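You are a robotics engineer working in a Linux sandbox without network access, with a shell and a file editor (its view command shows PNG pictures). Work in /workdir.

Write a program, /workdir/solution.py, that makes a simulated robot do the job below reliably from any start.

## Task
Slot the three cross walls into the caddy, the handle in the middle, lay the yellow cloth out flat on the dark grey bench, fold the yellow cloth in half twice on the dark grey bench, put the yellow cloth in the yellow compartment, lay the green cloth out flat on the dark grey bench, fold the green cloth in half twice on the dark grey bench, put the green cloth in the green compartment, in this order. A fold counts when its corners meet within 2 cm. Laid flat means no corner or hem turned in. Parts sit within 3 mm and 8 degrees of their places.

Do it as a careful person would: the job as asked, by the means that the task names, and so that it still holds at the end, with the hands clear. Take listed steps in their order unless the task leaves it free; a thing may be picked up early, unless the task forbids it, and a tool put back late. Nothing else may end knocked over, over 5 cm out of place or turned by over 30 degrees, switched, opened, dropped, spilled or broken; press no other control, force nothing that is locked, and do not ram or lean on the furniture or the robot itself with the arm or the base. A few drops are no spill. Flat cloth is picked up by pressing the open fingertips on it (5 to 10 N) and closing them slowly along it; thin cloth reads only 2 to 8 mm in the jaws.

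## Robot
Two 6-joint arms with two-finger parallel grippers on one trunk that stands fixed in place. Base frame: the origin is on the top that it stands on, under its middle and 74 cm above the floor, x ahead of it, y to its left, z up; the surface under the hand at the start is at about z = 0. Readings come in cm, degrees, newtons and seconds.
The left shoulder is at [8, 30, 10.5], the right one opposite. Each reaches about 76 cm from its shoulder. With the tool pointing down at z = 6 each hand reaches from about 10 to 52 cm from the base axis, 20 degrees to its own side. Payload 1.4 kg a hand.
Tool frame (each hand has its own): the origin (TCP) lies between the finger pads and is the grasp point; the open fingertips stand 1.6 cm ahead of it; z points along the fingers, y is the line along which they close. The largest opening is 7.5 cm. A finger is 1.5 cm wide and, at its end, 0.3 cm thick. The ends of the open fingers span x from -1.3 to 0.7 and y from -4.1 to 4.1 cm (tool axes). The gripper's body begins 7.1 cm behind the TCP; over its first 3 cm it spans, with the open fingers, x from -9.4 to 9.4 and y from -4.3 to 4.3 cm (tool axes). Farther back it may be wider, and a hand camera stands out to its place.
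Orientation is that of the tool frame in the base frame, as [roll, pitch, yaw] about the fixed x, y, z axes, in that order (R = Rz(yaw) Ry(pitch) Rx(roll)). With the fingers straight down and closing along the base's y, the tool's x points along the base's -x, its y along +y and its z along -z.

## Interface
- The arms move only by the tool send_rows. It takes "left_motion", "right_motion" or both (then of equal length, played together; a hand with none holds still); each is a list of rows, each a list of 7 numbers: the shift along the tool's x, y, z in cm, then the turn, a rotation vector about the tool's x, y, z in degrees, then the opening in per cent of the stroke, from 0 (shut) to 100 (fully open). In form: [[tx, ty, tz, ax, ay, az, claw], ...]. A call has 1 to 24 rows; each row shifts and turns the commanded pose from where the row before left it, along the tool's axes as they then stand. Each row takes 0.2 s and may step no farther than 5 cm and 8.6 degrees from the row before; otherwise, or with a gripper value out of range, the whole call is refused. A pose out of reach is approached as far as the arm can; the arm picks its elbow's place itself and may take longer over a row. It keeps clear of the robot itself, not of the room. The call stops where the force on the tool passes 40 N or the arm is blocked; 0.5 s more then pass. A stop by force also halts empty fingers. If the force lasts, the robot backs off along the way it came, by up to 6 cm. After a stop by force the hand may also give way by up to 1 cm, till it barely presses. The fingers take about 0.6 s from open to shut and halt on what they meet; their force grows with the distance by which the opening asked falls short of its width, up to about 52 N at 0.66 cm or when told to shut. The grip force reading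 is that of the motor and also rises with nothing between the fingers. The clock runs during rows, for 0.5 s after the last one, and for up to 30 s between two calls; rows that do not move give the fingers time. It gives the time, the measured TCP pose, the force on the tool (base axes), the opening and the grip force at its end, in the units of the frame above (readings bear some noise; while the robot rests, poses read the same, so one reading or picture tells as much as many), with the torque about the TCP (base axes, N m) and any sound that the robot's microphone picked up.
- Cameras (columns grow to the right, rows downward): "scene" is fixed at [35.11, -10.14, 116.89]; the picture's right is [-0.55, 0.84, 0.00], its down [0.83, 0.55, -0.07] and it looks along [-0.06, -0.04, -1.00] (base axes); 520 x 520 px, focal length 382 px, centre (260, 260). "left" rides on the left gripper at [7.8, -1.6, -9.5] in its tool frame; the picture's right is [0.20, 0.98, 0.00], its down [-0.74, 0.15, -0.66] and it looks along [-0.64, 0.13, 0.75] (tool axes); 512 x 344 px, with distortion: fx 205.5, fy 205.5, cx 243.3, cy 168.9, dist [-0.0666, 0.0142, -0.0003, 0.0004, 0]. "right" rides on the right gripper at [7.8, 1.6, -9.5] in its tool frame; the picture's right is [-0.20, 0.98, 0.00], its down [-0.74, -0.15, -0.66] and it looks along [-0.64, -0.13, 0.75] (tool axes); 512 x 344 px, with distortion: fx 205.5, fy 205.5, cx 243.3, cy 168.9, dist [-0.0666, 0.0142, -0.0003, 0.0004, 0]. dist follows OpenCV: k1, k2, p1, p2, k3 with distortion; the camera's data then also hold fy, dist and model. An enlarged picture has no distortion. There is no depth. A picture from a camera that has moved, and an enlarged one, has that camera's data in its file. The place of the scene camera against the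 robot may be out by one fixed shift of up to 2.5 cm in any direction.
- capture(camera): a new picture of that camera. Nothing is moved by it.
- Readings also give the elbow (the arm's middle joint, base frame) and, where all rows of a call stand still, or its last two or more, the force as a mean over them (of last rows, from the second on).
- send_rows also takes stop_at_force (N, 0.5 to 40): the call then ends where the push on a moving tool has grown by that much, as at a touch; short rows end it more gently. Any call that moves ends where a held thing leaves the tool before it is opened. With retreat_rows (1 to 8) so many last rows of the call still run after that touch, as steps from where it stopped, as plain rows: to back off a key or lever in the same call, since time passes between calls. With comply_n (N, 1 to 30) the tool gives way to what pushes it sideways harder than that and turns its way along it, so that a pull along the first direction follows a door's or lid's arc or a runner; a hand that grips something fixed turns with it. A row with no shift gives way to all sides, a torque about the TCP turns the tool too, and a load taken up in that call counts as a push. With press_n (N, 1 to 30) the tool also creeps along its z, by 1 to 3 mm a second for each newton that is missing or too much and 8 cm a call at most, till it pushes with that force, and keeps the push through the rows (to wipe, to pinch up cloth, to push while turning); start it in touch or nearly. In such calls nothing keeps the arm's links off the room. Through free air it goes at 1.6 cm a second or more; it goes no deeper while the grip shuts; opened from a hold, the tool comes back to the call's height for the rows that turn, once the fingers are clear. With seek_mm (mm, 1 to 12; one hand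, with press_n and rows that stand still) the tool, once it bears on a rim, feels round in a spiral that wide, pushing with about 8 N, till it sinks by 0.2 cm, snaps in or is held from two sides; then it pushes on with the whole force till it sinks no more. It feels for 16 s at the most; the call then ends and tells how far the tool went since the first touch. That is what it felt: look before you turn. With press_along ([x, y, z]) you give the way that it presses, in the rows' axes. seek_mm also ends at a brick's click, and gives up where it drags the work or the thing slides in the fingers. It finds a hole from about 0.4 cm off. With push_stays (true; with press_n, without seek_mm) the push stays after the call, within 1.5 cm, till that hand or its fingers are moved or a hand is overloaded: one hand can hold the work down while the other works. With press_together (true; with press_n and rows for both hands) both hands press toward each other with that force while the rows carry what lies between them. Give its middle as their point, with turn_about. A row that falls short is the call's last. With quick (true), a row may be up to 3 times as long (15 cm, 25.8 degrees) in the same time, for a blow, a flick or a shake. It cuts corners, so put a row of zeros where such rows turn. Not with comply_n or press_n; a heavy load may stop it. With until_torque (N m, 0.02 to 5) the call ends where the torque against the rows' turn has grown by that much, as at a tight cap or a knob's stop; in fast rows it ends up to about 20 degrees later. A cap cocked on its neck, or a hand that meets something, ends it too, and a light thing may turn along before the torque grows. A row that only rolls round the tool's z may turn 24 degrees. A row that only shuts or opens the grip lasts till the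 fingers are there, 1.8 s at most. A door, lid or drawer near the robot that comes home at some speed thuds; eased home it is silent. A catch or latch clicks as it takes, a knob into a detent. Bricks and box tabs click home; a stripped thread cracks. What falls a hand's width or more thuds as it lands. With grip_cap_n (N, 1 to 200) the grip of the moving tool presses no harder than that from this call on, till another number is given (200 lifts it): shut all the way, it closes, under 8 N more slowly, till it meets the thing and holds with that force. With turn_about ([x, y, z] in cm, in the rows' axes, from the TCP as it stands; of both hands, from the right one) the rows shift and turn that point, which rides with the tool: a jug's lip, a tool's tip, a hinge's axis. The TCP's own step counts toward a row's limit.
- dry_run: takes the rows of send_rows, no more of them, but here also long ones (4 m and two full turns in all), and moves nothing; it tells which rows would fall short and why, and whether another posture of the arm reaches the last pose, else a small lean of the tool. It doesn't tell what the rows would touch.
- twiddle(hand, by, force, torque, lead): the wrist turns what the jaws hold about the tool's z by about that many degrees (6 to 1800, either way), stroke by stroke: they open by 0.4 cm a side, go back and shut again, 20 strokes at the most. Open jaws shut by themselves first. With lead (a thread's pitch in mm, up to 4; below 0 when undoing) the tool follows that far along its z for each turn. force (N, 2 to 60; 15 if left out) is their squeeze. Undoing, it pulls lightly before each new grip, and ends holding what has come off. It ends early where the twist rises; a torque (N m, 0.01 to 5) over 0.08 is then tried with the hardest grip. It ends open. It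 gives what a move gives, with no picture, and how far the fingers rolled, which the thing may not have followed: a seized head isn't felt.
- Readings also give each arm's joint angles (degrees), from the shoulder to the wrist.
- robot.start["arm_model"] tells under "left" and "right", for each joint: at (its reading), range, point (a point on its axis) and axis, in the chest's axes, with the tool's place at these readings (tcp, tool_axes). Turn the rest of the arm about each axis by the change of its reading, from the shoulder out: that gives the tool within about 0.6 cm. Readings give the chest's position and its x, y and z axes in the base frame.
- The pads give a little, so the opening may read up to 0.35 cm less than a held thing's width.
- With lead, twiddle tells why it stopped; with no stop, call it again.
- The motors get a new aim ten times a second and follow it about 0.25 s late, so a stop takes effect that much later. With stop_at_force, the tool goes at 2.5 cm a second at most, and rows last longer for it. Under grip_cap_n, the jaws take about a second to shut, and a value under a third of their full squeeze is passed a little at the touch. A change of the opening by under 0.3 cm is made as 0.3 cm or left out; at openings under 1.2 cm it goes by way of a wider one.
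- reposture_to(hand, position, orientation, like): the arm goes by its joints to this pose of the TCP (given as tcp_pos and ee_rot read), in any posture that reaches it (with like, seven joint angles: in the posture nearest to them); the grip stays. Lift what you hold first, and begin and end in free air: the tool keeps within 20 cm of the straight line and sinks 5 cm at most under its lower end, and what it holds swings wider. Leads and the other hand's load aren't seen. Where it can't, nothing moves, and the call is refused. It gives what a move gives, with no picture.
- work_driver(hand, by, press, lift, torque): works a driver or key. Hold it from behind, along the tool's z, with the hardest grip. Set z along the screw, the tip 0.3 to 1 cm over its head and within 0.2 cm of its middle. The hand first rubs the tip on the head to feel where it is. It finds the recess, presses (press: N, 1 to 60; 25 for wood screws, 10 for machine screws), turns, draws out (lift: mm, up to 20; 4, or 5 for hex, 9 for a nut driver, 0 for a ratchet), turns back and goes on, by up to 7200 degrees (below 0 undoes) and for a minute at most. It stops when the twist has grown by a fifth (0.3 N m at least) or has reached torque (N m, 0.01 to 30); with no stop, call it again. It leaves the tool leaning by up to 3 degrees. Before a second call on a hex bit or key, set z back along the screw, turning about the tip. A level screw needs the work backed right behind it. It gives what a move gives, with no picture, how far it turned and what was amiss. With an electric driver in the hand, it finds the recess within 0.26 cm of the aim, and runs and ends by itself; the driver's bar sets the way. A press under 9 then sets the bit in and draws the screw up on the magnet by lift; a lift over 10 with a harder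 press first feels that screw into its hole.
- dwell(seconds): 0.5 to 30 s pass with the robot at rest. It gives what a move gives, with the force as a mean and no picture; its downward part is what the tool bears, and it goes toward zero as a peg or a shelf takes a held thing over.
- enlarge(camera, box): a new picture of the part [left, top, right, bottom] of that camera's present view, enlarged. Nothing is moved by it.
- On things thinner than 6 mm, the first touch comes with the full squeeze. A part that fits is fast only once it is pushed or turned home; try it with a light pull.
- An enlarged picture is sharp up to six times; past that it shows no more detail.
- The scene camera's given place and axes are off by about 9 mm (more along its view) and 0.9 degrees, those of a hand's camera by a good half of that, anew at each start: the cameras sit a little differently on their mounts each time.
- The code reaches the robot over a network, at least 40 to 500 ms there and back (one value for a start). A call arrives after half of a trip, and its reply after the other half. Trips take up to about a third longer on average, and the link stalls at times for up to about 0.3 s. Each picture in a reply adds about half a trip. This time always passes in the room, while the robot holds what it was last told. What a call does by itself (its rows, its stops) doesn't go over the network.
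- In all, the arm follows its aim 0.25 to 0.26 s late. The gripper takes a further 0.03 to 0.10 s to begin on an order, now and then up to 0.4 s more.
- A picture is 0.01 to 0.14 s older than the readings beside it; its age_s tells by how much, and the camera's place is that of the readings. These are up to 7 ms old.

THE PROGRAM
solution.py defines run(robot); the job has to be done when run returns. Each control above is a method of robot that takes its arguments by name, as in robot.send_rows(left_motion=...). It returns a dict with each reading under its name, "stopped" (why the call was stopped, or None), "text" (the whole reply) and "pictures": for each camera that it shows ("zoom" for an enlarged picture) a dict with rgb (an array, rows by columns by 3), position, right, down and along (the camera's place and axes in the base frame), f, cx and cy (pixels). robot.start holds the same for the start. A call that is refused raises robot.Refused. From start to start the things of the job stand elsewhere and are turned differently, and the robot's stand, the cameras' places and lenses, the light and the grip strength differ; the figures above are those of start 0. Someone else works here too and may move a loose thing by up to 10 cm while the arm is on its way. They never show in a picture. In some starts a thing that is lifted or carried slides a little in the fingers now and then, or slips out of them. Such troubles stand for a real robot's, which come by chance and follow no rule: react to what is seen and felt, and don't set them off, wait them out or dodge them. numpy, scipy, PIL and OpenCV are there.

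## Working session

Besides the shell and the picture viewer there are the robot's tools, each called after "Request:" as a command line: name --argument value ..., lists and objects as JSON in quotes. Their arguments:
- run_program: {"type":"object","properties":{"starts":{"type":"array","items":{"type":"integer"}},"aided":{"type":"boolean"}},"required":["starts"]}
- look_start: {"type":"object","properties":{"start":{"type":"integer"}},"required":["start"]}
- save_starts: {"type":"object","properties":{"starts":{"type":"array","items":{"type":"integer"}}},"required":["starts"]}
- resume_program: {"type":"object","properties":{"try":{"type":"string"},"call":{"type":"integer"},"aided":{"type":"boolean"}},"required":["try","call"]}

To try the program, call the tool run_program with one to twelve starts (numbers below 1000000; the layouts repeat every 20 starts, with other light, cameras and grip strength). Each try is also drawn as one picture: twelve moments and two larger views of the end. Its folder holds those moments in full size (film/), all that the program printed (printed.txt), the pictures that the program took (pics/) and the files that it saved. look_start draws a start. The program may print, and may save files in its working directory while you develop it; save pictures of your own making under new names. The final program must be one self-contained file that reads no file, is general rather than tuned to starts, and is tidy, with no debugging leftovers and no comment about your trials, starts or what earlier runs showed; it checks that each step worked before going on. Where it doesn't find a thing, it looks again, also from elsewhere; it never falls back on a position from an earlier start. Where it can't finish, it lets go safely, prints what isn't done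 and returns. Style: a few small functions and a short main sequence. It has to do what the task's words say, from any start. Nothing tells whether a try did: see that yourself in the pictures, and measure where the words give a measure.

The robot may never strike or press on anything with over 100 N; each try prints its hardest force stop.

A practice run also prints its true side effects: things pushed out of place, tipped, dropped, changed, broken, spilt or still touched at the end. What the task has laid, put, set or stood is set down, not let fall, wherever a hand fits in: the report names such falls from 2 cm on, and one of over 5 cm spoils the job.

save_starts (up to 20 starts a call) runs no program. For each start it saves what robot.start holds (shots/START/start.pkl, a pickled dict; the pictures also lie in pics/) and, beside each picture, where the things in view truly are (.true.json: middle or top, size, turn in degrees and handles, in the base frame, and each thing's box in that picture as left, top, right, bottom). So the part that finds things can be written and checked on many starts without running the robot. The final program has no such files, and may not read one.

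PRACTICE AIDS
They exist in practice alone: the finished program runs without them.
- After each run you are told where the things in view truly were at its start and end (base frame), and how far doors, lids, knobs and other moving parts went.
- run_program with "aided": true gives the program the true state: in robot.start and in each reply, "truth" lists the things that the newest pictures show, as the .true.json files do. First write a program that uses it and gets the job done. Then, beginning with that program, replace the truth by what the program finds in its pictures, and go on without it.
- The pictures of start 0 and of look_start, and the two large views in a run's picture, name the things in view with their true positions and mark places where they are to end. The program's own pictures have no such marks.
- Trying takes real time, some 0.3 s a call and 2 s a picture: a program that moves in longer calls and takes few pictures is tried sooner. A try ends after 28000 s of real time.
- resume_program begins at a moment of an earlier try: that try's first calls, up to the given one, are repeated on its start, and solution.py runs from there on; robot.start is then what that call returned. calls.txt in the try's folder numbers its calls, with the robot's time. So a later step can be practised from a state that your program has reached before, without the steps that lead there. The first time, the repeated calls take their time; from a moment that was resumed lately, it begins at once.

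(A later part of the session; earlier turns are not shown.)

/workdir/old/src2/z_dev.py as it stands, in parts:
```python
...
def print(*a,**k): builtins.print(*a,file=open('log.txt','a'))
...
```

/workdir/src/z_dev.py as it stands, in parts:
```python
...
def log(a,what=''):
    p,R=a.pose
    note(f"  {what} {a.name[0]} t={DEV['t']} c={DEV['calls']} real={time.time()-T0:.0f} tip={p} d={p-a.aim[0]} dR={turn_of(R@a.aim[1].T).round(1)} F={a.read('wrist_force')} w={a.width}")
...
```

View /workdir/v/m.png

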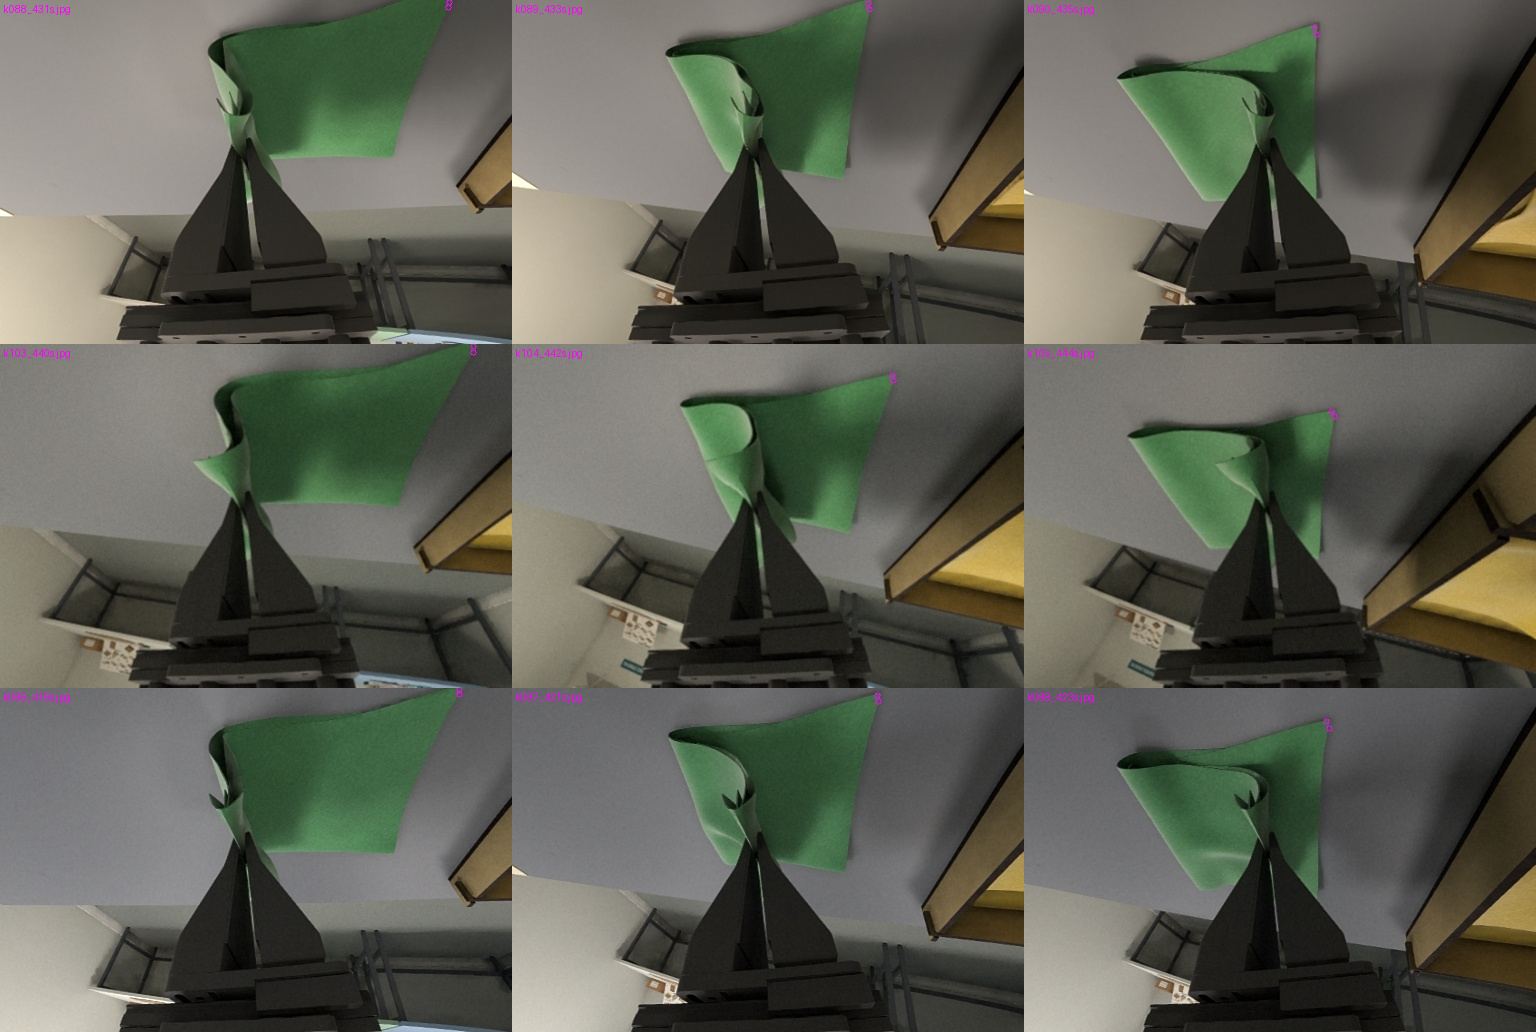

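```bash
cd /workdir; cat > an22.py <<'E'
import re,glob,sys,numpy as np
for f in sorted(glob.glob(f'runs/{sys.argv[1]}_start*/log.txt')):
    last=None; sw=None; out=''
    for l in open(f):
        m=re.match(r'  see (\w+) at \[(.*?)\] (\S+) size \[(.*?)\]',l)
        if m:
            a=float(m[3]); sz=[float(x) for x in m[4].split()]
            if sw is not None and last is not None: out+=f" {'S' if max(sz)/min(sz)>1.5 else 'p' if max(sz)<20 else 'F'}{sw[0]:.0f}>{a-last:.0f}"+(f"[{sw[1]}]" if abs(a-last-sw[0])>15 else '')
            last=a; sw=None
        m=re.match(r'  swivelled (\S+) .* (d=.*) w=',l)
        if m: sw=(float(m[1]),m[2])
    print(f[14:17],out)
E
python3 an22.py 081; d=runs/081_start166; ls $d/k0[45]* | tr '\n' ' '; echo; ls runs/081_start168/k0[45]* | tr '\n' ' '; echo;  grep -n -A25 "## green_twice" runs/081_start168/log.txt | grep -v "level\|touch" | cut -c1-300; ls runs/081_start168/k*_4[0-9][0-9]*.jpg | tr '\n' ' '
```

```text
164  S-90>-87 S-93>-94 p90>83 p98>66[d=[1.33 1.5  0.42] dR=[ 4.2 -2.5 -0.5] F=[ 2.6  2.5 11.8]] p32>32 S-89>-91 S-87>-78 p86>84 p88>54[d=[1.67 1.59 0.44] dR=[ 4.3 -2.9  0.1] F=[ 2.7  3.9 13.1]] p34>34
165  S-90>-78 S-101>-66[d=[ 1.59 -0.12  0.04] dR=[-0.5 -3.3  1.3] F=[ 1.  -0.1  8.1]] S-35>-33 p90>94 p86>80 S-89>-88 S-90>-91 p90>88 p92>84
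166  S-89>-67[d=[-0.98  0.75  0.13] dR=[2.  1.6 1.2] F=[-5.2  0.   7.2]] S-55>-55 S-55>-56 p90>83 p96>84 p12>11 S-91>-92 S-90>-90 p91>91 p90>94
167  S-90>-64[d=[-0.93  0.55  0.08] dR=[1.6 1.6 1.2] F=[-3.7  0.   5.8]] S-58>-58 S-58>-52 p88>91 p86>88 S-90>-69[d=[-1.1   0.54  0.1 ] dR=[1.4 1.7 1.5] F=[-3.3 -0.8  6.4]] S-55>-52 S-58>-58 p92>94 p90>92
168  S-87>-81 S-93>-50[d=[ 1.46 -0.    0.08] dR=[ 0.2 -3.1  1.3] F=[-1.6  0.1  7.5]] S-43>-40 p89>92 p86>86 S-90>-90 S-89>-89 F-84>20[d=[1.38 0.03 0.21] dR=[ 0.2 -3.6  1.2] F=[4.8 0.1 9.1]] F-22>-30 F-43>52[d=[ 0.49 -0.19  0.14] dR=[-0.1 -1.2  1. ] F=[3.3 0.7 9.5]]
169  S-89>-55[d=[-1.03  0.55  0.14] dR=[1.4 1.6 1.4] F=[-4.   0.5  7. ]] S-62>-60 S-63>-62 p92>91 p92>95 S-91>-92 S-91>-92 p94>90 p97>86 p11>11
170  S-90>-53[d=[-1.3   0.33  0.1 ] dR=[1.3 2.3 1.3] F=[-3.4 -0.5  6.5]] S-64>-23[d=[-0.28 -0.34 -0.04] dR=[-0.4  0.   0.1] F=[-1.1 -1.3  9.2]] S-105>-93 p84>87 p81>83 S-89>-49[d=[-1.28  0.1   0.09] dR=[0.8 2.2 1.2] F=[-4.8 -0.4  6.1]] S-64>-64 S-65>-38[d=[-0.15 -0.27 -0.03] dR=[-0.1 -0.2  1.2] F=[-1.7 -0.4  2.9]] S-27>-25 p90>93 p87>89
171  S-92>-92 S-92>-128[d=[2.03 0.07 0.21] dR=[ 0.1 -4.2  1.3] F=[2.7 0.4 8.4]] S36>33 S21>20 S80>-8[d=[-0.62 -0.49  0.03] dR=[-0.4  1.6 -1.3] F=[-3.3 -3.2  6.2]] F-47>-27[d=[-0.89 -0.17 -0.02] dR=[-0.4  2.1  1.3] F=[-5.   1.6  7.3]]
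172  S-90>-90 S-90>-76 p84>85 p83>78 F102>48[d=[-0.52  0.71  0.08] dR=[ 2.   0.6 -0.5] F=[ 2.6  0.6 10.5]] F58>-50[d=[0.45 0.28 0.15] dR=[ 0.4 -1.3 -1.2] F=[3.1 0.4 8.7]] F18>7 F11>1 F11>9 S-89>-80 S-99>-87 p81>81 p81>52[d=[0.22 1.32 0.32] dR=[ 3.5 -0.8 -0.6] F=[ 1.5  3.1 12.1]] p30>29
173  S-90>-76 S-105>-102 p90>89 p90>74[d=[0.91 1.48 0.45] dR=[ 4.1 -2.  -0.6] F=[ 1.7  2.8 13. ]] p16>16 F98>50[d=[ 0.4  -0.68  0.21] dR=[-0.7 -0.9  0.1] F=[ 3.7 -2.  11.1]] F76>-30[d=[0.46 0.9  0.24] dR=[ 3.  -1.5 -0.5] F=[ 2.1  1.8 11.5]] F16>8 F90>-19[d=[-0.23  0.63  0.21] dR=[ 2.1 -0.3 -0.6] F=[ 1.9  0.7 11.7]] F19>10 F9>4 S-87>-67[d=[-0.67  0.13  0.1 ] dR=[0.7 0.7 1.7] F=[-3.5  1.   7.2]] S-106>-108 p92>86 p98>73[d=[0.33 1.05 0.44] dR=[ 3.4 -0.9 -0.8] F=[ 2.1  1.8 12.2]] p24>24
174  F-11>-3 F-8>-6 S-91>-74[d=[-0.37  0.5  -0.07] dR=[1.5 0.8 1.5] F=[-4.1  0.2  7.9]] S-108>-94 p85>86 p83>65[d=[0.31 1.58 0.33] dR=[ 4.6 -0.4 -1.2] F=[ 1.1  3.  14.4]] p18>19 S-90>-85 S-96>-97 p90>84 p97>96 p8>1
175  S-91>-82 S-100>-99 p91>87 p96>78[d=[0.51 1.38 0.32] dR=[ 4.1 -1.2 -1.1] F=[ 1.5  3.3 12.3]] p18>18 S-90>-88 S-92>-92 p92>93 p91>66[d=[1.01 1.67 0.43] dR=[ 4.7 -2.  -0.7] F=[ 2.9  2.4 13.2]] p25>26
runs/081_start166/k040_95.jpg runs/081_start166/k041_95.jpg runs/081_start166/k042_98.jpg runs/081_start166/k043_98.jpg runs/081_start166/k044_100.jpg runs/081_start166/k045_101.jpg runs/081_start166/k046_101.jpg runs/081_start166/k047_104.jpg runs/081_start166/k048_114.jpg runs/081_start166/k049_117c.jpg runs/081_start166/k050_126c.jpg runs/081_start166/k051_128s.jpg runs/081_start166/k052_128s.jpg runs/081_start166/k053_129s.jpg runs/081_start166/k054_129s.jpg runs/081_start166/k055_141pil.jpg runs/081_start166/k056_147c.jpg runs/081_start166/k057_163c.jpg runs/081_start166/k058_175c.jpg runs/081_start166/k059_189c.jpg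 
runs/081_start168/k040_94.jpg runs/081_start168/k041_95.jpg runs/081_start168/k042_95.jpg runs/081_start168/k043_98.jpg runs/081_start168/k044_98.jpg runs/081_start168/k045_100.jpg runs/081_start168/k046_101.jpg runs/081_start168/k047_101.jpg runs/081_start168/k048_104.jpg runs/081_start168/k049_114.jpg runs/081_start168/k050_117c.jpg runs/081_start168/k051_126c.jpg runs/081_start168/k052_128s.jpg runs/081_start168/k053_142c.jpg runs/081_start168/k054_144s.jpg runs/081_start168/k055_144s.jpg runs/081_start168/k056_145s.jpg runs/081_start168/k057_145s.jpg runs/081_start168/k058_159pil.jpg runs/081_start168/k059_165c.jpg 
209:## green_twice call 371 t=672.5
215-  swivelled -90 r t=692.9 c=382 real=1263 tip=[ 32.17 -25.79   0.  ] d=[-0.33 -0.05 -0.01] dR=[0.5 1.1 1.1] F=[-4.8 -0.8  8.7] w=7.45
216-  see green at [ 32.39 -25.1 ] -90.9 size [14.43 28.79] area 385 bow [ 0.22 -0.04] sides [28.   13.08 27.36 13.5 ] fill [0.36 0.3  0.31 0.28] TRUE open 0.53 top 1.3 d [ 0.9  1.1 27.1 27.9 28.  28.8] corners [ 17.9 -31.6   0.1] [ 45.9 -31.9   0.1] [ 46.7 -31.2   0.1] [ 18.8 -31.5   0.1]
223-  swivelled -89 r t=724.7 c=399 real=1326 tip=[ 33.44 -26.07   0.07] d=[ 0.94 -0.33  0.09] dR=[-0.2 -1.5  1. ] F=[4.1 0.9 9.9] w=7.49
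224-  see green at [ 33.4 -25.7] -180.0 size [14.6 28.8] area 383 bow [ 0.43 -0.19] sides [28.45 12.9  27.15 13.43] fill [0.32 0.28 0.31 0.29] TRUE open 0.53 top 1.3 d [ 0.9  1.1 27.1 28.  28.  28.9] corners [ 26.7 -11.2   0.1] [ 26.7 -39.2   0.1] [ 27.4 -40.1   0.1] [ 26.7 -12.1   0.1]
225-   hem [-0.53 -0.1 ] hidden False held True
226-   before   w [0. 5.] d [ 1.   1.1 27.  27.7 27.9 28.6] P [-14.2  -6.3   0.8] [13.5 -6.7  0.1] [14.4 -6.   0.1] [-13.5  -6.4   0.1]
230-  pinched r t=757.6 c=418 real=1407 tip=[ 30.9  -36.56   0.  ] d=[-0.07 -0.36 -0.07] dR=[-0.1  0.1 -0.2] F=[ 2.6 -2.2 11. ] w=1.12
231-   pinched  w [0.   1.12] d [ 1.2  4.9 23.6 24.4 26.7 27.6] P [-14.3  -6.3   0.8] [ 9.8 -4.5  4.2] [13.3 -5.2  0.9] [-13.4  -6.5   0.1]
232-   hem [-0.35 -0.2 ] hidden False held True
233-   sight6   w [0.   1.12] d [ 1.2 16.6 17.4 18.5 27.3 28.5] P [-14.6  -6.5   0.2] [-1.  -5.7 11.1] [13.9 -5.9  0.1] [-13.4  -6.5   0.1]
234-   hem [0.21 0.4 ] hidden False held True
runs/081_start168/k087_403c.jpg runs/081_start168/k088_409s.jpg runs/081_start168/k089_420pir.jpg runs/081_start168/k090_425s.jpg runs/081_start168/k091_427s.jpg runs/081_start168/k092_429s.jpg runs/081_start168/k093_431dor.jpg runs/081_start168/k094_446irr.jpg runs/081_start168/k095_461c.jpg runs/081_start168/k096_475c.jpg runs/081_start168/k097_475n.jpg runs/081_start168/k098_489c.jpg runs/081_start168/k099_489n.jpg runs/081_start168/k100_493s.jpg runs/081_start168/k101_494s.jpg 
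```

```bash
cd /workdir; wc -l src/*.py; cat src/h_cloth.py
```

```text
   98 src/a_head.py
  217 src/b_arm.py
   99 src/c_view.py
  234 src/d_fit.py
   67 src/e_calibrate.py
  114 src/f_cell.py
  267 src/g_walls.py
  523 src/h_cloth.py
   50 src/i_main.py
  119 src/z_dev.py
 1788 total


# ---------------------------------------------------------------- seeing the cloths

SIDE, CELL = 28.2, .2
DIAGONALS = np.array([[1, 1, 0], [-1, 1, 0], [-1, -1, 0], [1, -1, 0.]])


class Patch(Placed):
    """A cloth's outline, with the rectangle round it, whose x lies within 45 degrees of `toward`."""

    def __init__(self, grid, mask, toward):
        points = self.points = grid[mask] * [1, 1, 0]
        self.area, self.depths = len(points) * CELL ** 2, CELL * ndimage.distance_transform_edt(mask)[mask]
        middle, _, angle = cv2.minAreaRect(np.float32(points[:, :2]))
        self.angle = toward + wrap(angle - toward, 90)
        self.origin, self.axes = at(middle), turn(self.angle * UP)
        local = (points - self.origin) @ self.axes
        self.size = np.ptp(local, axis=0)[:2] + CELL
        reach = local @ DIAGONALS.T
        self.corners = np.array([points[r > r.max() - CELL].mean(0) for r in reach.T]) + CELL / 2 * DIAGONALS @ self.axes.T

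    @property
    def sides(self):
        return np.linalg.norm(self.corners - np.roll(self.corners, 1, 0), axis=1)

    @property
    def bow(self):
        """How far the cloth's middle lies off that of its corners, along x and y: away from a hem that is hollow."""
        return (self.points.mean(0) - self.corners.mean(0)) @ self.axes[:, :2]

    def filled(self, tip, radius):
        """The share of a disc round this point that the cloth covers: a quarter at a corner."""
        return (np.linalg.norm(self.points - tip, axis=1) < radius).sum() * CELL ** 2 / (np.pi * radius ** 2)

    def lies_flat(self, slack=1.):
        """Whether the outline lacks no more than `slack` of a side, and none of its corners is cut off."""
        return (self.area > (SIDE - .6 * slack) ** 2 and self.sides.min() > SIDE - slack
                and max(self.filled(corner, 2.5) for corner in self.corners) < .38)

    def neighbours(self):
        """The two neighbouring tips that look most like corners of the cloth, the left one first as seen from its middle."""
        hull, found = cv2.approxPolyDP(cv2.convexHull(np.float32(self.points[:, :2])), .8, True)[:, 0], []
        for left, right in itertools.permutations(map(at, hull), 2):
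            outward, span = unit(np.cross(left - right, UP)), dist(left, right)
            beyond = ((self.points - left) @ outward > 0).mean()
            blunt = sum(max(self.filled(tip, 5) - .26, 0) for tip in (left, right))
            found.append((blunt + beyond - .2 * outward[0] * self.area / SIDE ** 2 - min(span, SIDE) / 200
                          + max(13 - span, span - 30, 0), len(found), left, right))
        return min(found)[2:]


def cloth_patch(cell, view, colour, toward, least=40):
    """The largest patch of this colour on the bench, or None."""
    grid = ground_grid((-25, -102), (62, 2), CELL, .15)
    mask = view.sample(grid, tints(view)[colour]) > .5
    for body in (cell.caddy, cell.rest):
        mask &= ~within((grid - body.origin) @ body.axes, *(body.high.max(0)[:2] + 1.2)).astype(bool)
    labels, _ = ndimage.label(ndimage.binary_opening(mask, iterations=2))
    sizes = np.bincount(labels.ravel(), minlength=2)[1:]
    if sizes.max() * CELL ** 2 < least:
        return None
    return Patch(grid, ndimage.binary_fill_holes(labels == 1 + sizes.argmax()), toward)


def see_cloth(cell, colour, expected, toward=0.):
    """The cloth from above, with the arms out of the way of the place where it is expected."""
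    for _ in range(4):
        aside = expected[1] < -42
        cell.stand_aside(*((35, -5, 36) if aside else ()))
        view = cell.overhead(None if aside else expected + 24 * DIAGONALS)
        patch = cloth_patch(cell, view, colour, toward) or cloth_patch(cell, cell.overhead(), colour, toward)
        if patch is None:
            expected = at([30, -85 - expected[1]])
        elif (patch.origin[1] < -42) == aside and (aside or dist(patch.origin, expected) < 9):
            note(f'  see {colour} at {patch.origin[:2]} {patch.angle:.1f} size {patch.size} area {patch.area:.0f} bow {patch.bow} sides {patch.sides} fill {A(*[patch.filled(c, 2.5) for c in patch.corners])} {true_cloth(cell, colour, patch)}')  # dev
            keep_patch(view, patch)  # dev
            return patch
        else:
            expected = patch.origin
    raise Trouble(f'the {colour} cloth was not found')


def sight_hem(cell, view, colour, corner, outward, inward, inset, doubt=2.5):
    """The point of the hem at `inset` from this corner, as a hand's picture shows it; as expected where it is hidden."""
    expected = corner + inset * inward
    grid = ground_grid(np.minimum(corner, expected) - doubt - 1, np.maximum(corner, expected) + doubt + 1, .1, .2)
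    labels, _ = ndimage.label(ndimage.binary_opening(view.sample(grid, tints(view)[colour]) > .5))
    points = grid[labels == 1 + np.argmax(np.bincount(labels.ravel(), minlength=2)[1:])] * [1, 1, 0]
    if len(points) < 100:
        raise Lost(f'the {colour} cloth is not where it was')
    reach = points @ unit(outward - inward)
    tip = points[reach > reach.max() - .15].mean(0)
    band = points[abs((points - tip) @ inward - inset) < .5]
    found = tip + inset * inward + max((band - tip) @ outward, default=9) * outward
    ring = np.array([p + .5 * heading(a) for p in (tip, found) for a in range(0, 360, 45)])
    hidden = any((body.cast(view.origin, ring - view.origin)[0] < 1).any() for body in (cell.caddy, *cell.screens()))
    im = view.rgb.copy(); [cv2.circle(im, tuple(int(x) for x in view.pixels(p + .2 * UP)), 3, (255, 0, 255), 1) for p in (tip, found)]; keep_image(im, 's')  # dev
    note(f'   hem {(found - expected)[:2]} hidden {hidden} held {view.holds(view.pixels(ring)).all()}')  # dev
    if hidden or not view.holds(view.pixels(ring)).all():
        return expected
    if dist(tip, corner) > doubt:
        raise Lost(f'a corner of the {colour} cloth is not where it was')
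    return found if dist(found, expected) < doubt + inset else expected


# ---------------------------------------------------------------- handling the cloths

PRESS, HELD, GENTLE = 8., .1, 3


def bear(arms, force):
    """Let the hands, which touch the bench, bear straight down with this force."""
    rows = {arm: [] for arm in arms}
    for arm in arms:
        for arm.push in np.linspace(arm.push, force, 5)[1:]:
            rows[arm] += arm.rows([(*arm.aim, arm.opening)])
    send(rows)


def pin(arm, pose, opening=0., force=6.):
    """Hold cloth down with the fingertips."""
    arm.move(*arm.route(*raised(pose, 2), 9, opening))
    arm.move(pose, step=.7)
    bear([arm], force)


def unpin(arm, *stops):
    bear([arm], 0)
    arm.move((at(arm.pose[0], 6),), *stops, step=2.5)


def press(spots, force=PRESS):
    """Bring open fingertips down on the bench at a pose for each arm, till both fingers of each hand bear."""
    drive({arm: [raised(pose, 1.5)] for arm, pose in spots.items()}, step=2)
    settle(*spots, within=.15, tries=2)
    drive({arm: [pose] for arm, pose in spots.items()}, step=.5)
    for arm in spots: log(arm, 'touch')  # dev
    bear(spots, force)
    rolls, last = dict.fromkeys(spots, 1.2), dict.fromkeys(spots, 0.)
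    for _ in range(6):
        plans = {}
        for arm in spots:
            (tip, axes), axis = arm.aim, unit(np.cross(UP, arm.aim[1][:, 1]))
            moment, lack = arm.read('moment') @ axis, force - arm.read('wrist_force')[2]
            log(arm, f'level {moment:.2f} push {arm.push:.1f}')  # dev
            roll = np.sign(moment) * (abs(moment) > .016 * arm.opening and rolls[arm] > .4)
            rolls[arm] /= 2 if roll * last[arm] < 0 else 1
            if roll or lack > 2.5:
                arm.push = min(arm.push + np.clip(lack / 3, 0, 1.5), force + 5)
                plans[arm], last[arm] = [(tip - .03 * UP, turn(roll * rolls[arm] * axis) @ axes)], roll or last[arm]
        if not plans:
            break
        drive(plans)


def pinch(spots, way, opening, force=PRESS, least=HELD, stack=0.):
    """Gather cloth between pressed fingertips. Along `way` one finger sweeps while the other pins; with none, both sweep.
    Cloth that reads thinner than `least` lacks a layer, and is spread out again."""
    press(spots, force)
    aims = {arm: arm.aim for arm in spots}

    def sweep(*widths, speed=.35, **how):
        for _ in range(3):
            try:
                return drive({arm: [(tip + (opening - max(width, 1)) / 2 * way,
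                                     turn(np.degrees(stack / max(width, 2) - stack / opening) * np.cross(way, UP)) @ axes, width)
                                    for width in widths] for arm, (tip, axes) in aims.items()}, step=.5, grip=speed, **how)
            except Slipped:
                for arm in spots:
                    arm.opening = min(arm.opening, arm.width)
                bear(spots, force)
                widths = widths[-1:]

    sweep(*np.linspace(opening, 1.3, 4)[1:])
    sweep(0, speed=STROKE, grip_cap_n=GENTLE)
    if stack: DEV['cap'] = PAR.get('cap', 200)  # dev
    sweep(0)
    for arm in spots: log(arm, 'pinched')  # dev
    held, thickness = {arm: (at(arm.pose[0], tip[2]), axes) for arm, (tip, axes) in spots.items()}, min(arm.width for arm in spots)
    bear(spots, 0)
    if thickness < least or min(arm.width for arm in spots) < HELD:
        tr('missed', spots)  # dev
        bear(spots, PRESS / 2)
        sweep(opening, speed=.7)
        bear(spots, 0)
        raise Lost('the fingers did not get all the layers')
    return held


def take_hems(cell, colour, corners, way, inset, depth, **how):
    """Pinch up `depth` of the hem from which `way` leads into the cloth. Each arm has a corner and tool axes that face in from it."""
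    inward, opening = {arm: unit(np.cross(axes[:, 1], UP)) for arm, (_, axes) in corners.items()}, depth + .7

    def over(arm, along, height):
        corner, axes = corners[arm]
        return arm.reaching(corner + along * inward[arm] + height * UP, arm.attitude(corner, axes))

    drive({arm: arm.route(*over(arm, inset - 5, 8), 10, opening) for arm in corners})
    drive({arm: [over(arm, inset - 1.3, 5.5)] for arm in corners})
    hems = {arm: sight_hem(cell, look(arm), colour, corner, -way, inward[arm], inset) for arm, (corner, _) in corners.items()}
    tr('before')  # dev
    held = pinch({arm: (hems[arm] + (depth - opening / 2) * way + (.05 + .6 * axes[:, 2] @ inward[arm]) * UP, axes)
                  for arm, (_, axes) in corners.items()}, way, opening, **how)
    tr('pinched', corners)  # dev
    return held


def haul(plans, **how):
    """Move hands that hold cloth; layers that settle in the fingers stop the robot, which then goes on."""
    for _ in range(4):
        try:
            drive(plans, **how)
            plans = dict.fromkeys(plans, [])
        except Slipped:
            arm, stops = next(iter(plans.items()))
            nearest = int(np.argmin([np.linalg.norm(stop[0] - arm.aim[0]) for stop in stops]))
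            plans = {arm: stops[nearest:] for arm, stops in plans.items()}
        if min(arm.width for arm in plans) < HELD:
            break
        if not any(plans.values()):
            return
    raise Slipped('the cloth is not in the fingers')


def along(spots, way, *steps):
    """Stops for each arm from its pose: so far along `way`, so high, and with the fingertips trailing by so many degrees."""
    return {arm: [(tip + ahead * way + height * UP, turn(tilt * np.cross(UP, way)) @ axes, *opening)
                  for ahead, height, tilt, *opening in steps] for arm, (tip, axes) in spots.items()}


def iron(hems, way):
    """Sweep a finger of each hand out to a pose on the hem, low enough to unroll it, and press it flat."""
    drive(along(hems, way, (-1.5, 1.5, -5), (.2, 1.5, -5)), step=.7)
    drive(along(hems, way, (.8, .6, -5), (.8, .3, -5)), step=.3)
    bear(hems, PRESS)
    send({arm: [arm.row(inverse(arm.base, *arm.command))] * 5 for arm in hems})
    bear(hems, 0)
    drive(along(hems, way, (.8, 4.5, -5)), step=1.5)


def lay_hems(hems, way, depth, tilt=18):
    """Let go of hems that are held low, `depth` short of their poses, and smooth them out to there."""
    drive(along(hems, way, (1 - depth, 1.8, tilt, 3)), grip=.8)
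    iron(hems, way)


def trail(patch, grip, path):
    """How far a cloth turns that is drawn along `path` by the point `grip`, given from its middle."""
    turned = 0.
    for step in np.diff(path, axis=0):
        turned += np.degrees(np.cross(turn(turned * UP) @ grip, step)[2] / (patch.size @ patch.size / 14 + grip @ grip))
    return turned


def drag(arm, path, by=0.):
    """Draw cloth along the path under shut fingertips, which turn by this angle on the way."""
    yaw = bearing(path.mean(0) - arm.base)
    poses = [arm.reaching(p, arm.attitude(p, tool(yaw + turned))) for p, turned in zip(path, np.linspace(-by / 2, by / 2, len(path)))]
    pin(arm, poses[0], force=4)
    arm.move(*poses[1:], step=1.8)
    unpin(arm)


def slide(cell, patch, goal):
    """Draw the cloth to the goal, by the point that turns it square on the way."""
    way, found = unit(goal - patch.origin), []
    inner = patch.points[patch.depths > min(3, .7 * patch.depths.max())]
    for grip, quarter in itertools.product(np.unique(inner.round(), axis=0) - patch.origin, (-90, 0, 90)):
        by = quarter - wrap(patch.angle, 90)
        path = np.linspace(patch.origin + grip, goal + turn(by * UP) @ grip, 10)
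        if abs(by) < 60 and all(19 < dist(p, cell.right.base) < 58 for p in path):
            found.append((abs(trail(patch, grip, path) - by) + abs(by) / 5 - grip @ way + 20 * max(3 - grip @ way, 0), len(found), path, by))
    if not found:
        raise Trouble('the cloth is out of reach')
    note(f' slide {patch.origin} -> {goal} by {min(found)[3]:.0f} cost {min(found)[0]:.0f} path {min(found)[2][[0, -1], :2].ravel()}')  # dev
    drag(cell.right, *min(found)[2:])


def tug(cell, patch):
    """Draw the slack out of the cloth's shortest side, by its corner that is farther from the arm."""
    side = patch.sides.argmin()
    other, tip = sorted(patch.corners[[side - 1, side]], key=lambda corner: dist(corner, cell.right.base))
    outward = unit(tip - patch.origin)
    note(f' tug {tip}')  # dev
    drag(cell.right, tip - 4 * outward + np.outer([0, 1.6], unit(tip - other) + outward))


def swivel(cell, patch, goal, by):
    """Turn a cloth by this angle and bring it to the goal, under two pressed fingertips."""
    arm, period = cell.right, 180 if patch.size[1] > 1.4 * patch.size[0] else 90
    yaw = patch.angle + period * round((bearing(patch.origin - arm.base) - by / 2 - patch.angle) / period)
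    arm.move(*arm.route(patch.origin + 3 * UP, tool(yaw), 9, STROKE))
    press({arm: (patch.origin + .1 * UP, tool(yaw))})
    (start, axes), more = arm.aim, by * 1.04
    arm.move((at([(start[0] + goal[0]) / 2, min(start[1], goal[1])], start[2]), turn(.8 * more * UP) @ axes),
             (at(goal, start[2]), turn(more * UP) @ axes), step=1.2, spin=3)
    log(arm, f'swivelled {by:.0f}')  # dev
    unpin(arm)


def bring(cell, colour, patch, goal, angle, slack=2.):
    """Bring a folded cloth to the goal, with its outline's x at this angle; gives its outline there."""
    for _ in range(5):
        if dist(patch.origin, goal) < slack and abs(patch.angle - angle) < 4 * slack:
            break
        by = (angle - patch.angle) / (1 if abs(angle - patch.angle) < 110 else 2)
        swivel(cell, patch, goal, by)
        patch = see_cloth(cell, colour, goal, patch.angle + by)
    return patch


# ---------------------------------------------------------------- laying flat, folding and putting away


def spread(cell, colour, patch):
    """Take the cloth by two neighbouring corners, draw it taut, lift it till it hangs and lay it down trailing."""
    arms, (left, right) = cell.arms, patch.neighbours()
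    angle, place = bearing(np.cross(left - right, UP)), at([cell.right.base[0] + 37, cell.caddy.origin[1] - 29])
    note(f' spread {left} {right} angle {angle:.0f}'); DEV['F'] = (place, 0); keep_patch(DEV['view'], patch, [left, right])  # dev
    if abs(angle) > 15 or dist((left + right) / 2, place) > 5:
        by = np.clip(-angle, -100, 100)
        return swivel(cell, patch, place - turn(-angle * UP) @ ((left + right) / 2 - patch.origin), by)

    def line(x, span, lean):
        return {arm: (place + [x, arm.side * span / 2, 0], tool(-90 * arm.side, lean + 5 * arm.side)) for arm in arms}

    corners = {arm: (corner, tool(angle - 90 * arm.side, 30 + 5 * arm.side)) for arm, corner in zip(arms, (left, right))}
    held = take_hems(cell, colour, corners, -heading(angle), 2.2, 3.4 if patch.area > .55 * SIDE ** 2 else 5.2)
    haul(along(held, -X, (0, 4, 0)), step=1.4)
    for span in np.arange(min(dist(*[tip for tip, _ in held.values()]), SIDE - 4) - 1, SIDE - 1, 1.5):
        haul(along(line(-2, span, 30), -X, (0, 8, 0)), step=1.4)
        taut = dist(*[arm.pose[0] for arm in arms])
        note(f'   span {span:.1f} taut {taut:.1f} w {[a.width for a in arms]}')  # dev
        if taut < span - 1:
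            break
    haul(along(line(0, taut - .6, 30), -X, (-5, 20, 10), (-9, 30, 18)), step=2)
    tr('hung', arms); keep_image(cell.overhead().rgb, 'h')  # dev
    haul(along(line(3, taut - .6, 25), -X, (-3, 25.5, 18), (2, 23, 18), (13, 12, 15)), step=1.5)
    haul(along(line(-23.5, taut, 10), -X, (-5.3, 2.5, 12), (-3.3, 1.5, 12)), step=1.)
    lay_hems(line(-23.5, taut, 10), -X, 3.3, 12)
    drive(along(line(-23.5, taut + 6, 10), -X, (-10, 11, 0)), step=2.5)


def work_place(cell):
    """Where the cloths are folded: beside the caddy, in reach of both hands."""
    return at([cell.right.base[0] + 26.5, cell.caddy.origin[1] - 17.5 - SIDE / 2])


def lay_flat(cell, colour):
    """Bring the cloth, flat and square, to the work place. A hollow hem goes to the far side, to end on top of the fold."""
    goal, expected, tugs, quarters = work_place(cell), at([25, -62]), 0, 0
    for _ in range(18):
        patch = see_cloth(cell, colour, expected)
        expected = goal if patch.origin[0] > goal[0] - 6 or patch.origin[1] > -36 else at([goal[0], patch.origin[1] + 4])
        try:
            if dist(patch.origin, goal) > (6 if patch.lies_flat(2) else 11):
                slide(cell, patch, expected)
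            elif patch.area > .8 * SIDE ** 2 and not patch.lies_flat(1.7) and tugs < 3:
                tugs += 1
                tug(cell, patch)
            elif not patch.lies_flat(2.3):
                tugs = 0
                spread(cell, colour, patch)
            elif patch.bow[0] > -.15 and quarters < 3:
                quarters += 1
                swivel(cell, patch, goal, 90 - patch.angle)
            elif dist(patch.origin, goal) > 2 or abs(patch.angle) > 7:
                swivel(cell, patch, goal, -patch.angle)
            else:
                return patch
        except (Lost, Stopped):
            note('RETRY lay_flat', repr(sys.exc_info()[1]))  # dev
            cell.let_go()
    raise Trouble(f'the {colour} cloth could not be laid flat')


def check_fold(patch, size):
    """The outline of a folded cloth, which is to have this size."""
    if (patch.size > np.add(size, 2.4)).any() or patch.area < .85 * np.prod(size):
        raise Lost('the fold is not even')
    return patch


def fold_once(cell, colour, patch):
    """Pinch up the cloth's middle line at both ends, lift it till the halves hang together, and lay them down.
    Gives the strip, with its x toward the hems."""
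    arms, way, opening = cell.arms, -patch.axes[:, 0], 5.
    inward = {arm: -arm.side * patch.axes[:, 1] for arm in arms}
    sides = dict(zip(arms, (patch.corners[[0, 1]], patch.corners[[3, 2]])))
    spots = {arm: (sides[arm].mean(0), tool(patch.angle - 90, lean)) for arm, lean in zip(arms, (20, 8))}

    def ends(arm, corners):
        view = look(arm)
        return [sight_hem(cell, view, colour, corner, end * way, inward[arm], .3) for corner, end in zip(corners, (-1, 1))]

    drive({arm: arm.route(*raised(spot, 9), 10, opening) for arm, spot in spots.items()})
    for arm in arms:
        spots[arm] = np.mean(ends(arm, sides[arm]), 0) + 1.7 * inward[arm] + .1 * UP, spots[arm][1]
    DEV['F'] = (patch.origin, patch.angle); tr('before')  # dev
    held = {arm: (tip - .3 * inward[arm], axes) for arm, (tip, axes) in pinch(spots, 0 * way, opening).items()}
    tr('pinched', arms[:1])  # dev
    hang = (SIDE - opening) / 2
    haul(along(held, way, (0, 4, 0), (0, 8, 4), (-3, hang + 1.5, 10), (-4, hang + 3, 12)), step=1.4)
    haul(along(held, way, (-2, hang + .8, 12), (2.5, hang - .8, 16), (6.5, hang - 3, 20), (11.5, 3, 20), (13.5, .8, 20)), step=1.2)
    drive(along(held, way, (14.7, 1.2, 20, 3)), grip=.8)
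    drive(along({arm: (tip - inward[arm], axes) for arm, (tip, axes) in held.items()}, way, (14.4, 7, 10), (6, 10, 5)), step=2)
    strip = see_cloth(cell, colour, patch.origin + 7 * way)
    tr('done')  # dev
    return check_fold(strip, (SIDE / 2, SIDE))


def take_end(cell, colour, strip, inset):
    """Pinch up the strip's right end near its two corners, while the left hand pins the other end."""
    way, inward = -strip.axes[:, 1], -strip.axes[:, 0]
    pin(cell.left, (strip.corners[3] + 2.5 * inward - 2 * way + .1 * UP, tool(bearing(-way), 20)))
    try:
        return take_hems(cell, colour, {cell.right: (strip.corners[0], tool(bearing(inward), 5))}, way, inset, 4.3,
                         force=11, least=.26, stack=.15)[cell.right]
    finally:
        unpin(cell.left)
        cell.stand_aside(right=None)


def fold_twice(cell, colour, patch):
    """Carry the strip's right end over and lay it on the left end, corners on corners."""
    arm, inset, short = cell.right, 4., 3.6
    for attempt in itertools.count():
        patch = bring(cell, colour, patch, work_place(cell), -180, 4)
        DEV['F'] = (patch.origin, patch.angle + 90)  # dev
        try:
            start, axes = take_end(cell, colour, patch, inset)
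            break
        except Lost:
            note('RETRY twice')  # dev
            if attempt == 3:
                raise
            patch = see_cloth(cell, colour, work_place(cell), -180)
    way, inward, corner = -patch.axes[:, 1], -patch.axes[:, 0], patch.corners[3]
    run = dist(start, corner + inset * inward) - 4.9
    rise = [(run * (1 - np.cos(np.pi * part)) / 2, .42 * run * np.sin(np.pi * part), 18 * part) for part in (.14, .28, .4, .5)]
    haul(along({arm: (start, axes)}, way, *rise), step=1.4)
    for doubt, *steps in ((6, (-10.6, 8.3, 18), (-7.6, 6.2, 18)), (2.5, (-5.8, 4, 18), (-4, 2.3, 18)), (1.5, (-short, 1.5, 18))):
        with contextlib.suppress(Lost):
            corner = sight_hem(cell, look(arm), colour, corner, way, inward, .3, doubt) - .3 * inward
        tr(f'sight{doubt}')  # dev
        hem = {arm: (corner + (inset + .45) * inward, axes)}
        haul(along(hem, way, *steps), step=1.2)
    tr('down', [arm]); DEV['cap'] = 200  # dev
    lay_hems(hem, way, short)
    edge = {arm: (corner + 1.5 * inward, axes)}
    drive(along(edge, way, (-7, 4.5, 0), (-7, 1.5, 0)), step=1.5)
    iron(edge, way)
    tr('ironed', [arm]); crease_test(cell, arm, corner, way, inward, axes)  # dev
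    arm.move((corner - 10 * way + inward + 11 * UP,), step=2.5)
    packet = see_cloth(cell, colour, patch.origin + 7 * way, bearing(-way))
    tr('done')  # dev
    return check_fold(packet, (SIDE / 2, SIDE / 2))


def blade(yaw, lean):
    """Tool axes with the fingers leaning toward `yaw`, one above the other."""
    return tool(yaw, lean) @ turn(-90 * UP)


def scoop(cell, patch, depth):
    """Push the cloth, fold first, onto the left hand's lower finger, and grip all its layers."""
    left, right, wide, gap = *cell.arms, 3.2, 1.7
    way, fold, axes = patch.axes[:, 0], patch.corners[[0, 3]].mean(0), blade(patch.angle + 180, 55)

    def jaws(height, opening):
        return fold + gap * way + height * UP - (opening / 2 + .3) * axes[:, 1], axes, opening

    left.move(*left.route(*jaws(1.5, wide)[:2], 14, wide))
    settle(left, tries=2)
    left.move(jaws(0, wide), step=.4)
    bear([left], 3); log(left, 'down'); tr('before')  # dev
    pin(right, (fold - 5 * way + .3 * UP, tool(patch.angle, 15)), STROKE, 5)
    right.move((right.aim[0] + (gap + depth) * way,), step=.5); log(right, 'pushed'); tr('under', [left])  # dev
    unpin(right, (fold - 12 * way + 12 * UP,))
    bear([left], 0)
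    left.move(jaws(.3, 0), (), grip=1)
    log(left, 'gripped'); tr('pinched', [left])  # dev
    if left.width < HELD:
        raise Lost('the fingers did not get the cloth')


def draw_in(cell, middle, yaw):
    """Draw the held cloth over the side of the caddy into the compartment round `middle`."""
    arm, way, end = cell.left, heading(yaw + 90), 5.2
    path = [(middle + ahead * way + height * UP, blade(yaw - 90, lean))
            for ahead, height, lean in ((-19, 11, 40), (-12, 13, 30), (end - 7.5, 10, 30), (end - 3.5, 6.5, 30), (end, 2.6, 30))]
    haul({arm: [raised(arm.aim, 3), *path[:3]]}, step=1.4, spin=4)
    DEV['F'] = (middle, yaw + 90)  # dev
    haul({arm: path[3:]}, step=1.2, spin=4)
    tip, axes = arm.aim
    arm.move((tip - .5 * axes[:, 1], axes, 1.8), (tip - .5 * axes[:, 1] - 6 * axes[:, 2],), grip=.8, step=1)
    arm.move((at(arm.aim[0], 13),), step=2)


def put_in(cell, colour, patch):
    """Turn the cloth's fold toward its compartment and put it in."""
    stage(cell, colour, 'in', p=patch)  # dev
    cell.find_caddy()
    middle, yaw = cell.caddy.point((1 if colour == 'yellow' else -1) * PITCH / 2, 0, 0), wrap(bearing(cell.caddy.axes[:, 0]), 180)
    place = at([cell.right.base[0] + 24, cell.caddy.origin[1] - 31])
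    for attempt in range(3):
        patch = bring(cell, colour, patch, place, yaw + 90)
        DEV['F'] = (patch.origin, patch.angle)  # dev
        try:
            scoop(cell, patch, 3 + .7 * attempt)
            draw_in(cell, middle, yaw)
        except (Lost, Stopped):
            note('RETRY put_in', repr(sys.exc_info()[1]))  # dev
            cell.let_go()
        cell.stand_aside()
        keep_image(cell.overhead(cell.caddy.corners()).rgb, 'e'); tr('done')  # dev
        patch = cloth_patch(cell, cell.overhead(place + 26 * DIAGONALS), colour, yaw + 90, 8)
        if patch is None:
            return
        if patch.area < .2 * SIDE ** 2:
            break
    raise Trouble(f'the {colour} cloth did not go into its compartment')
```

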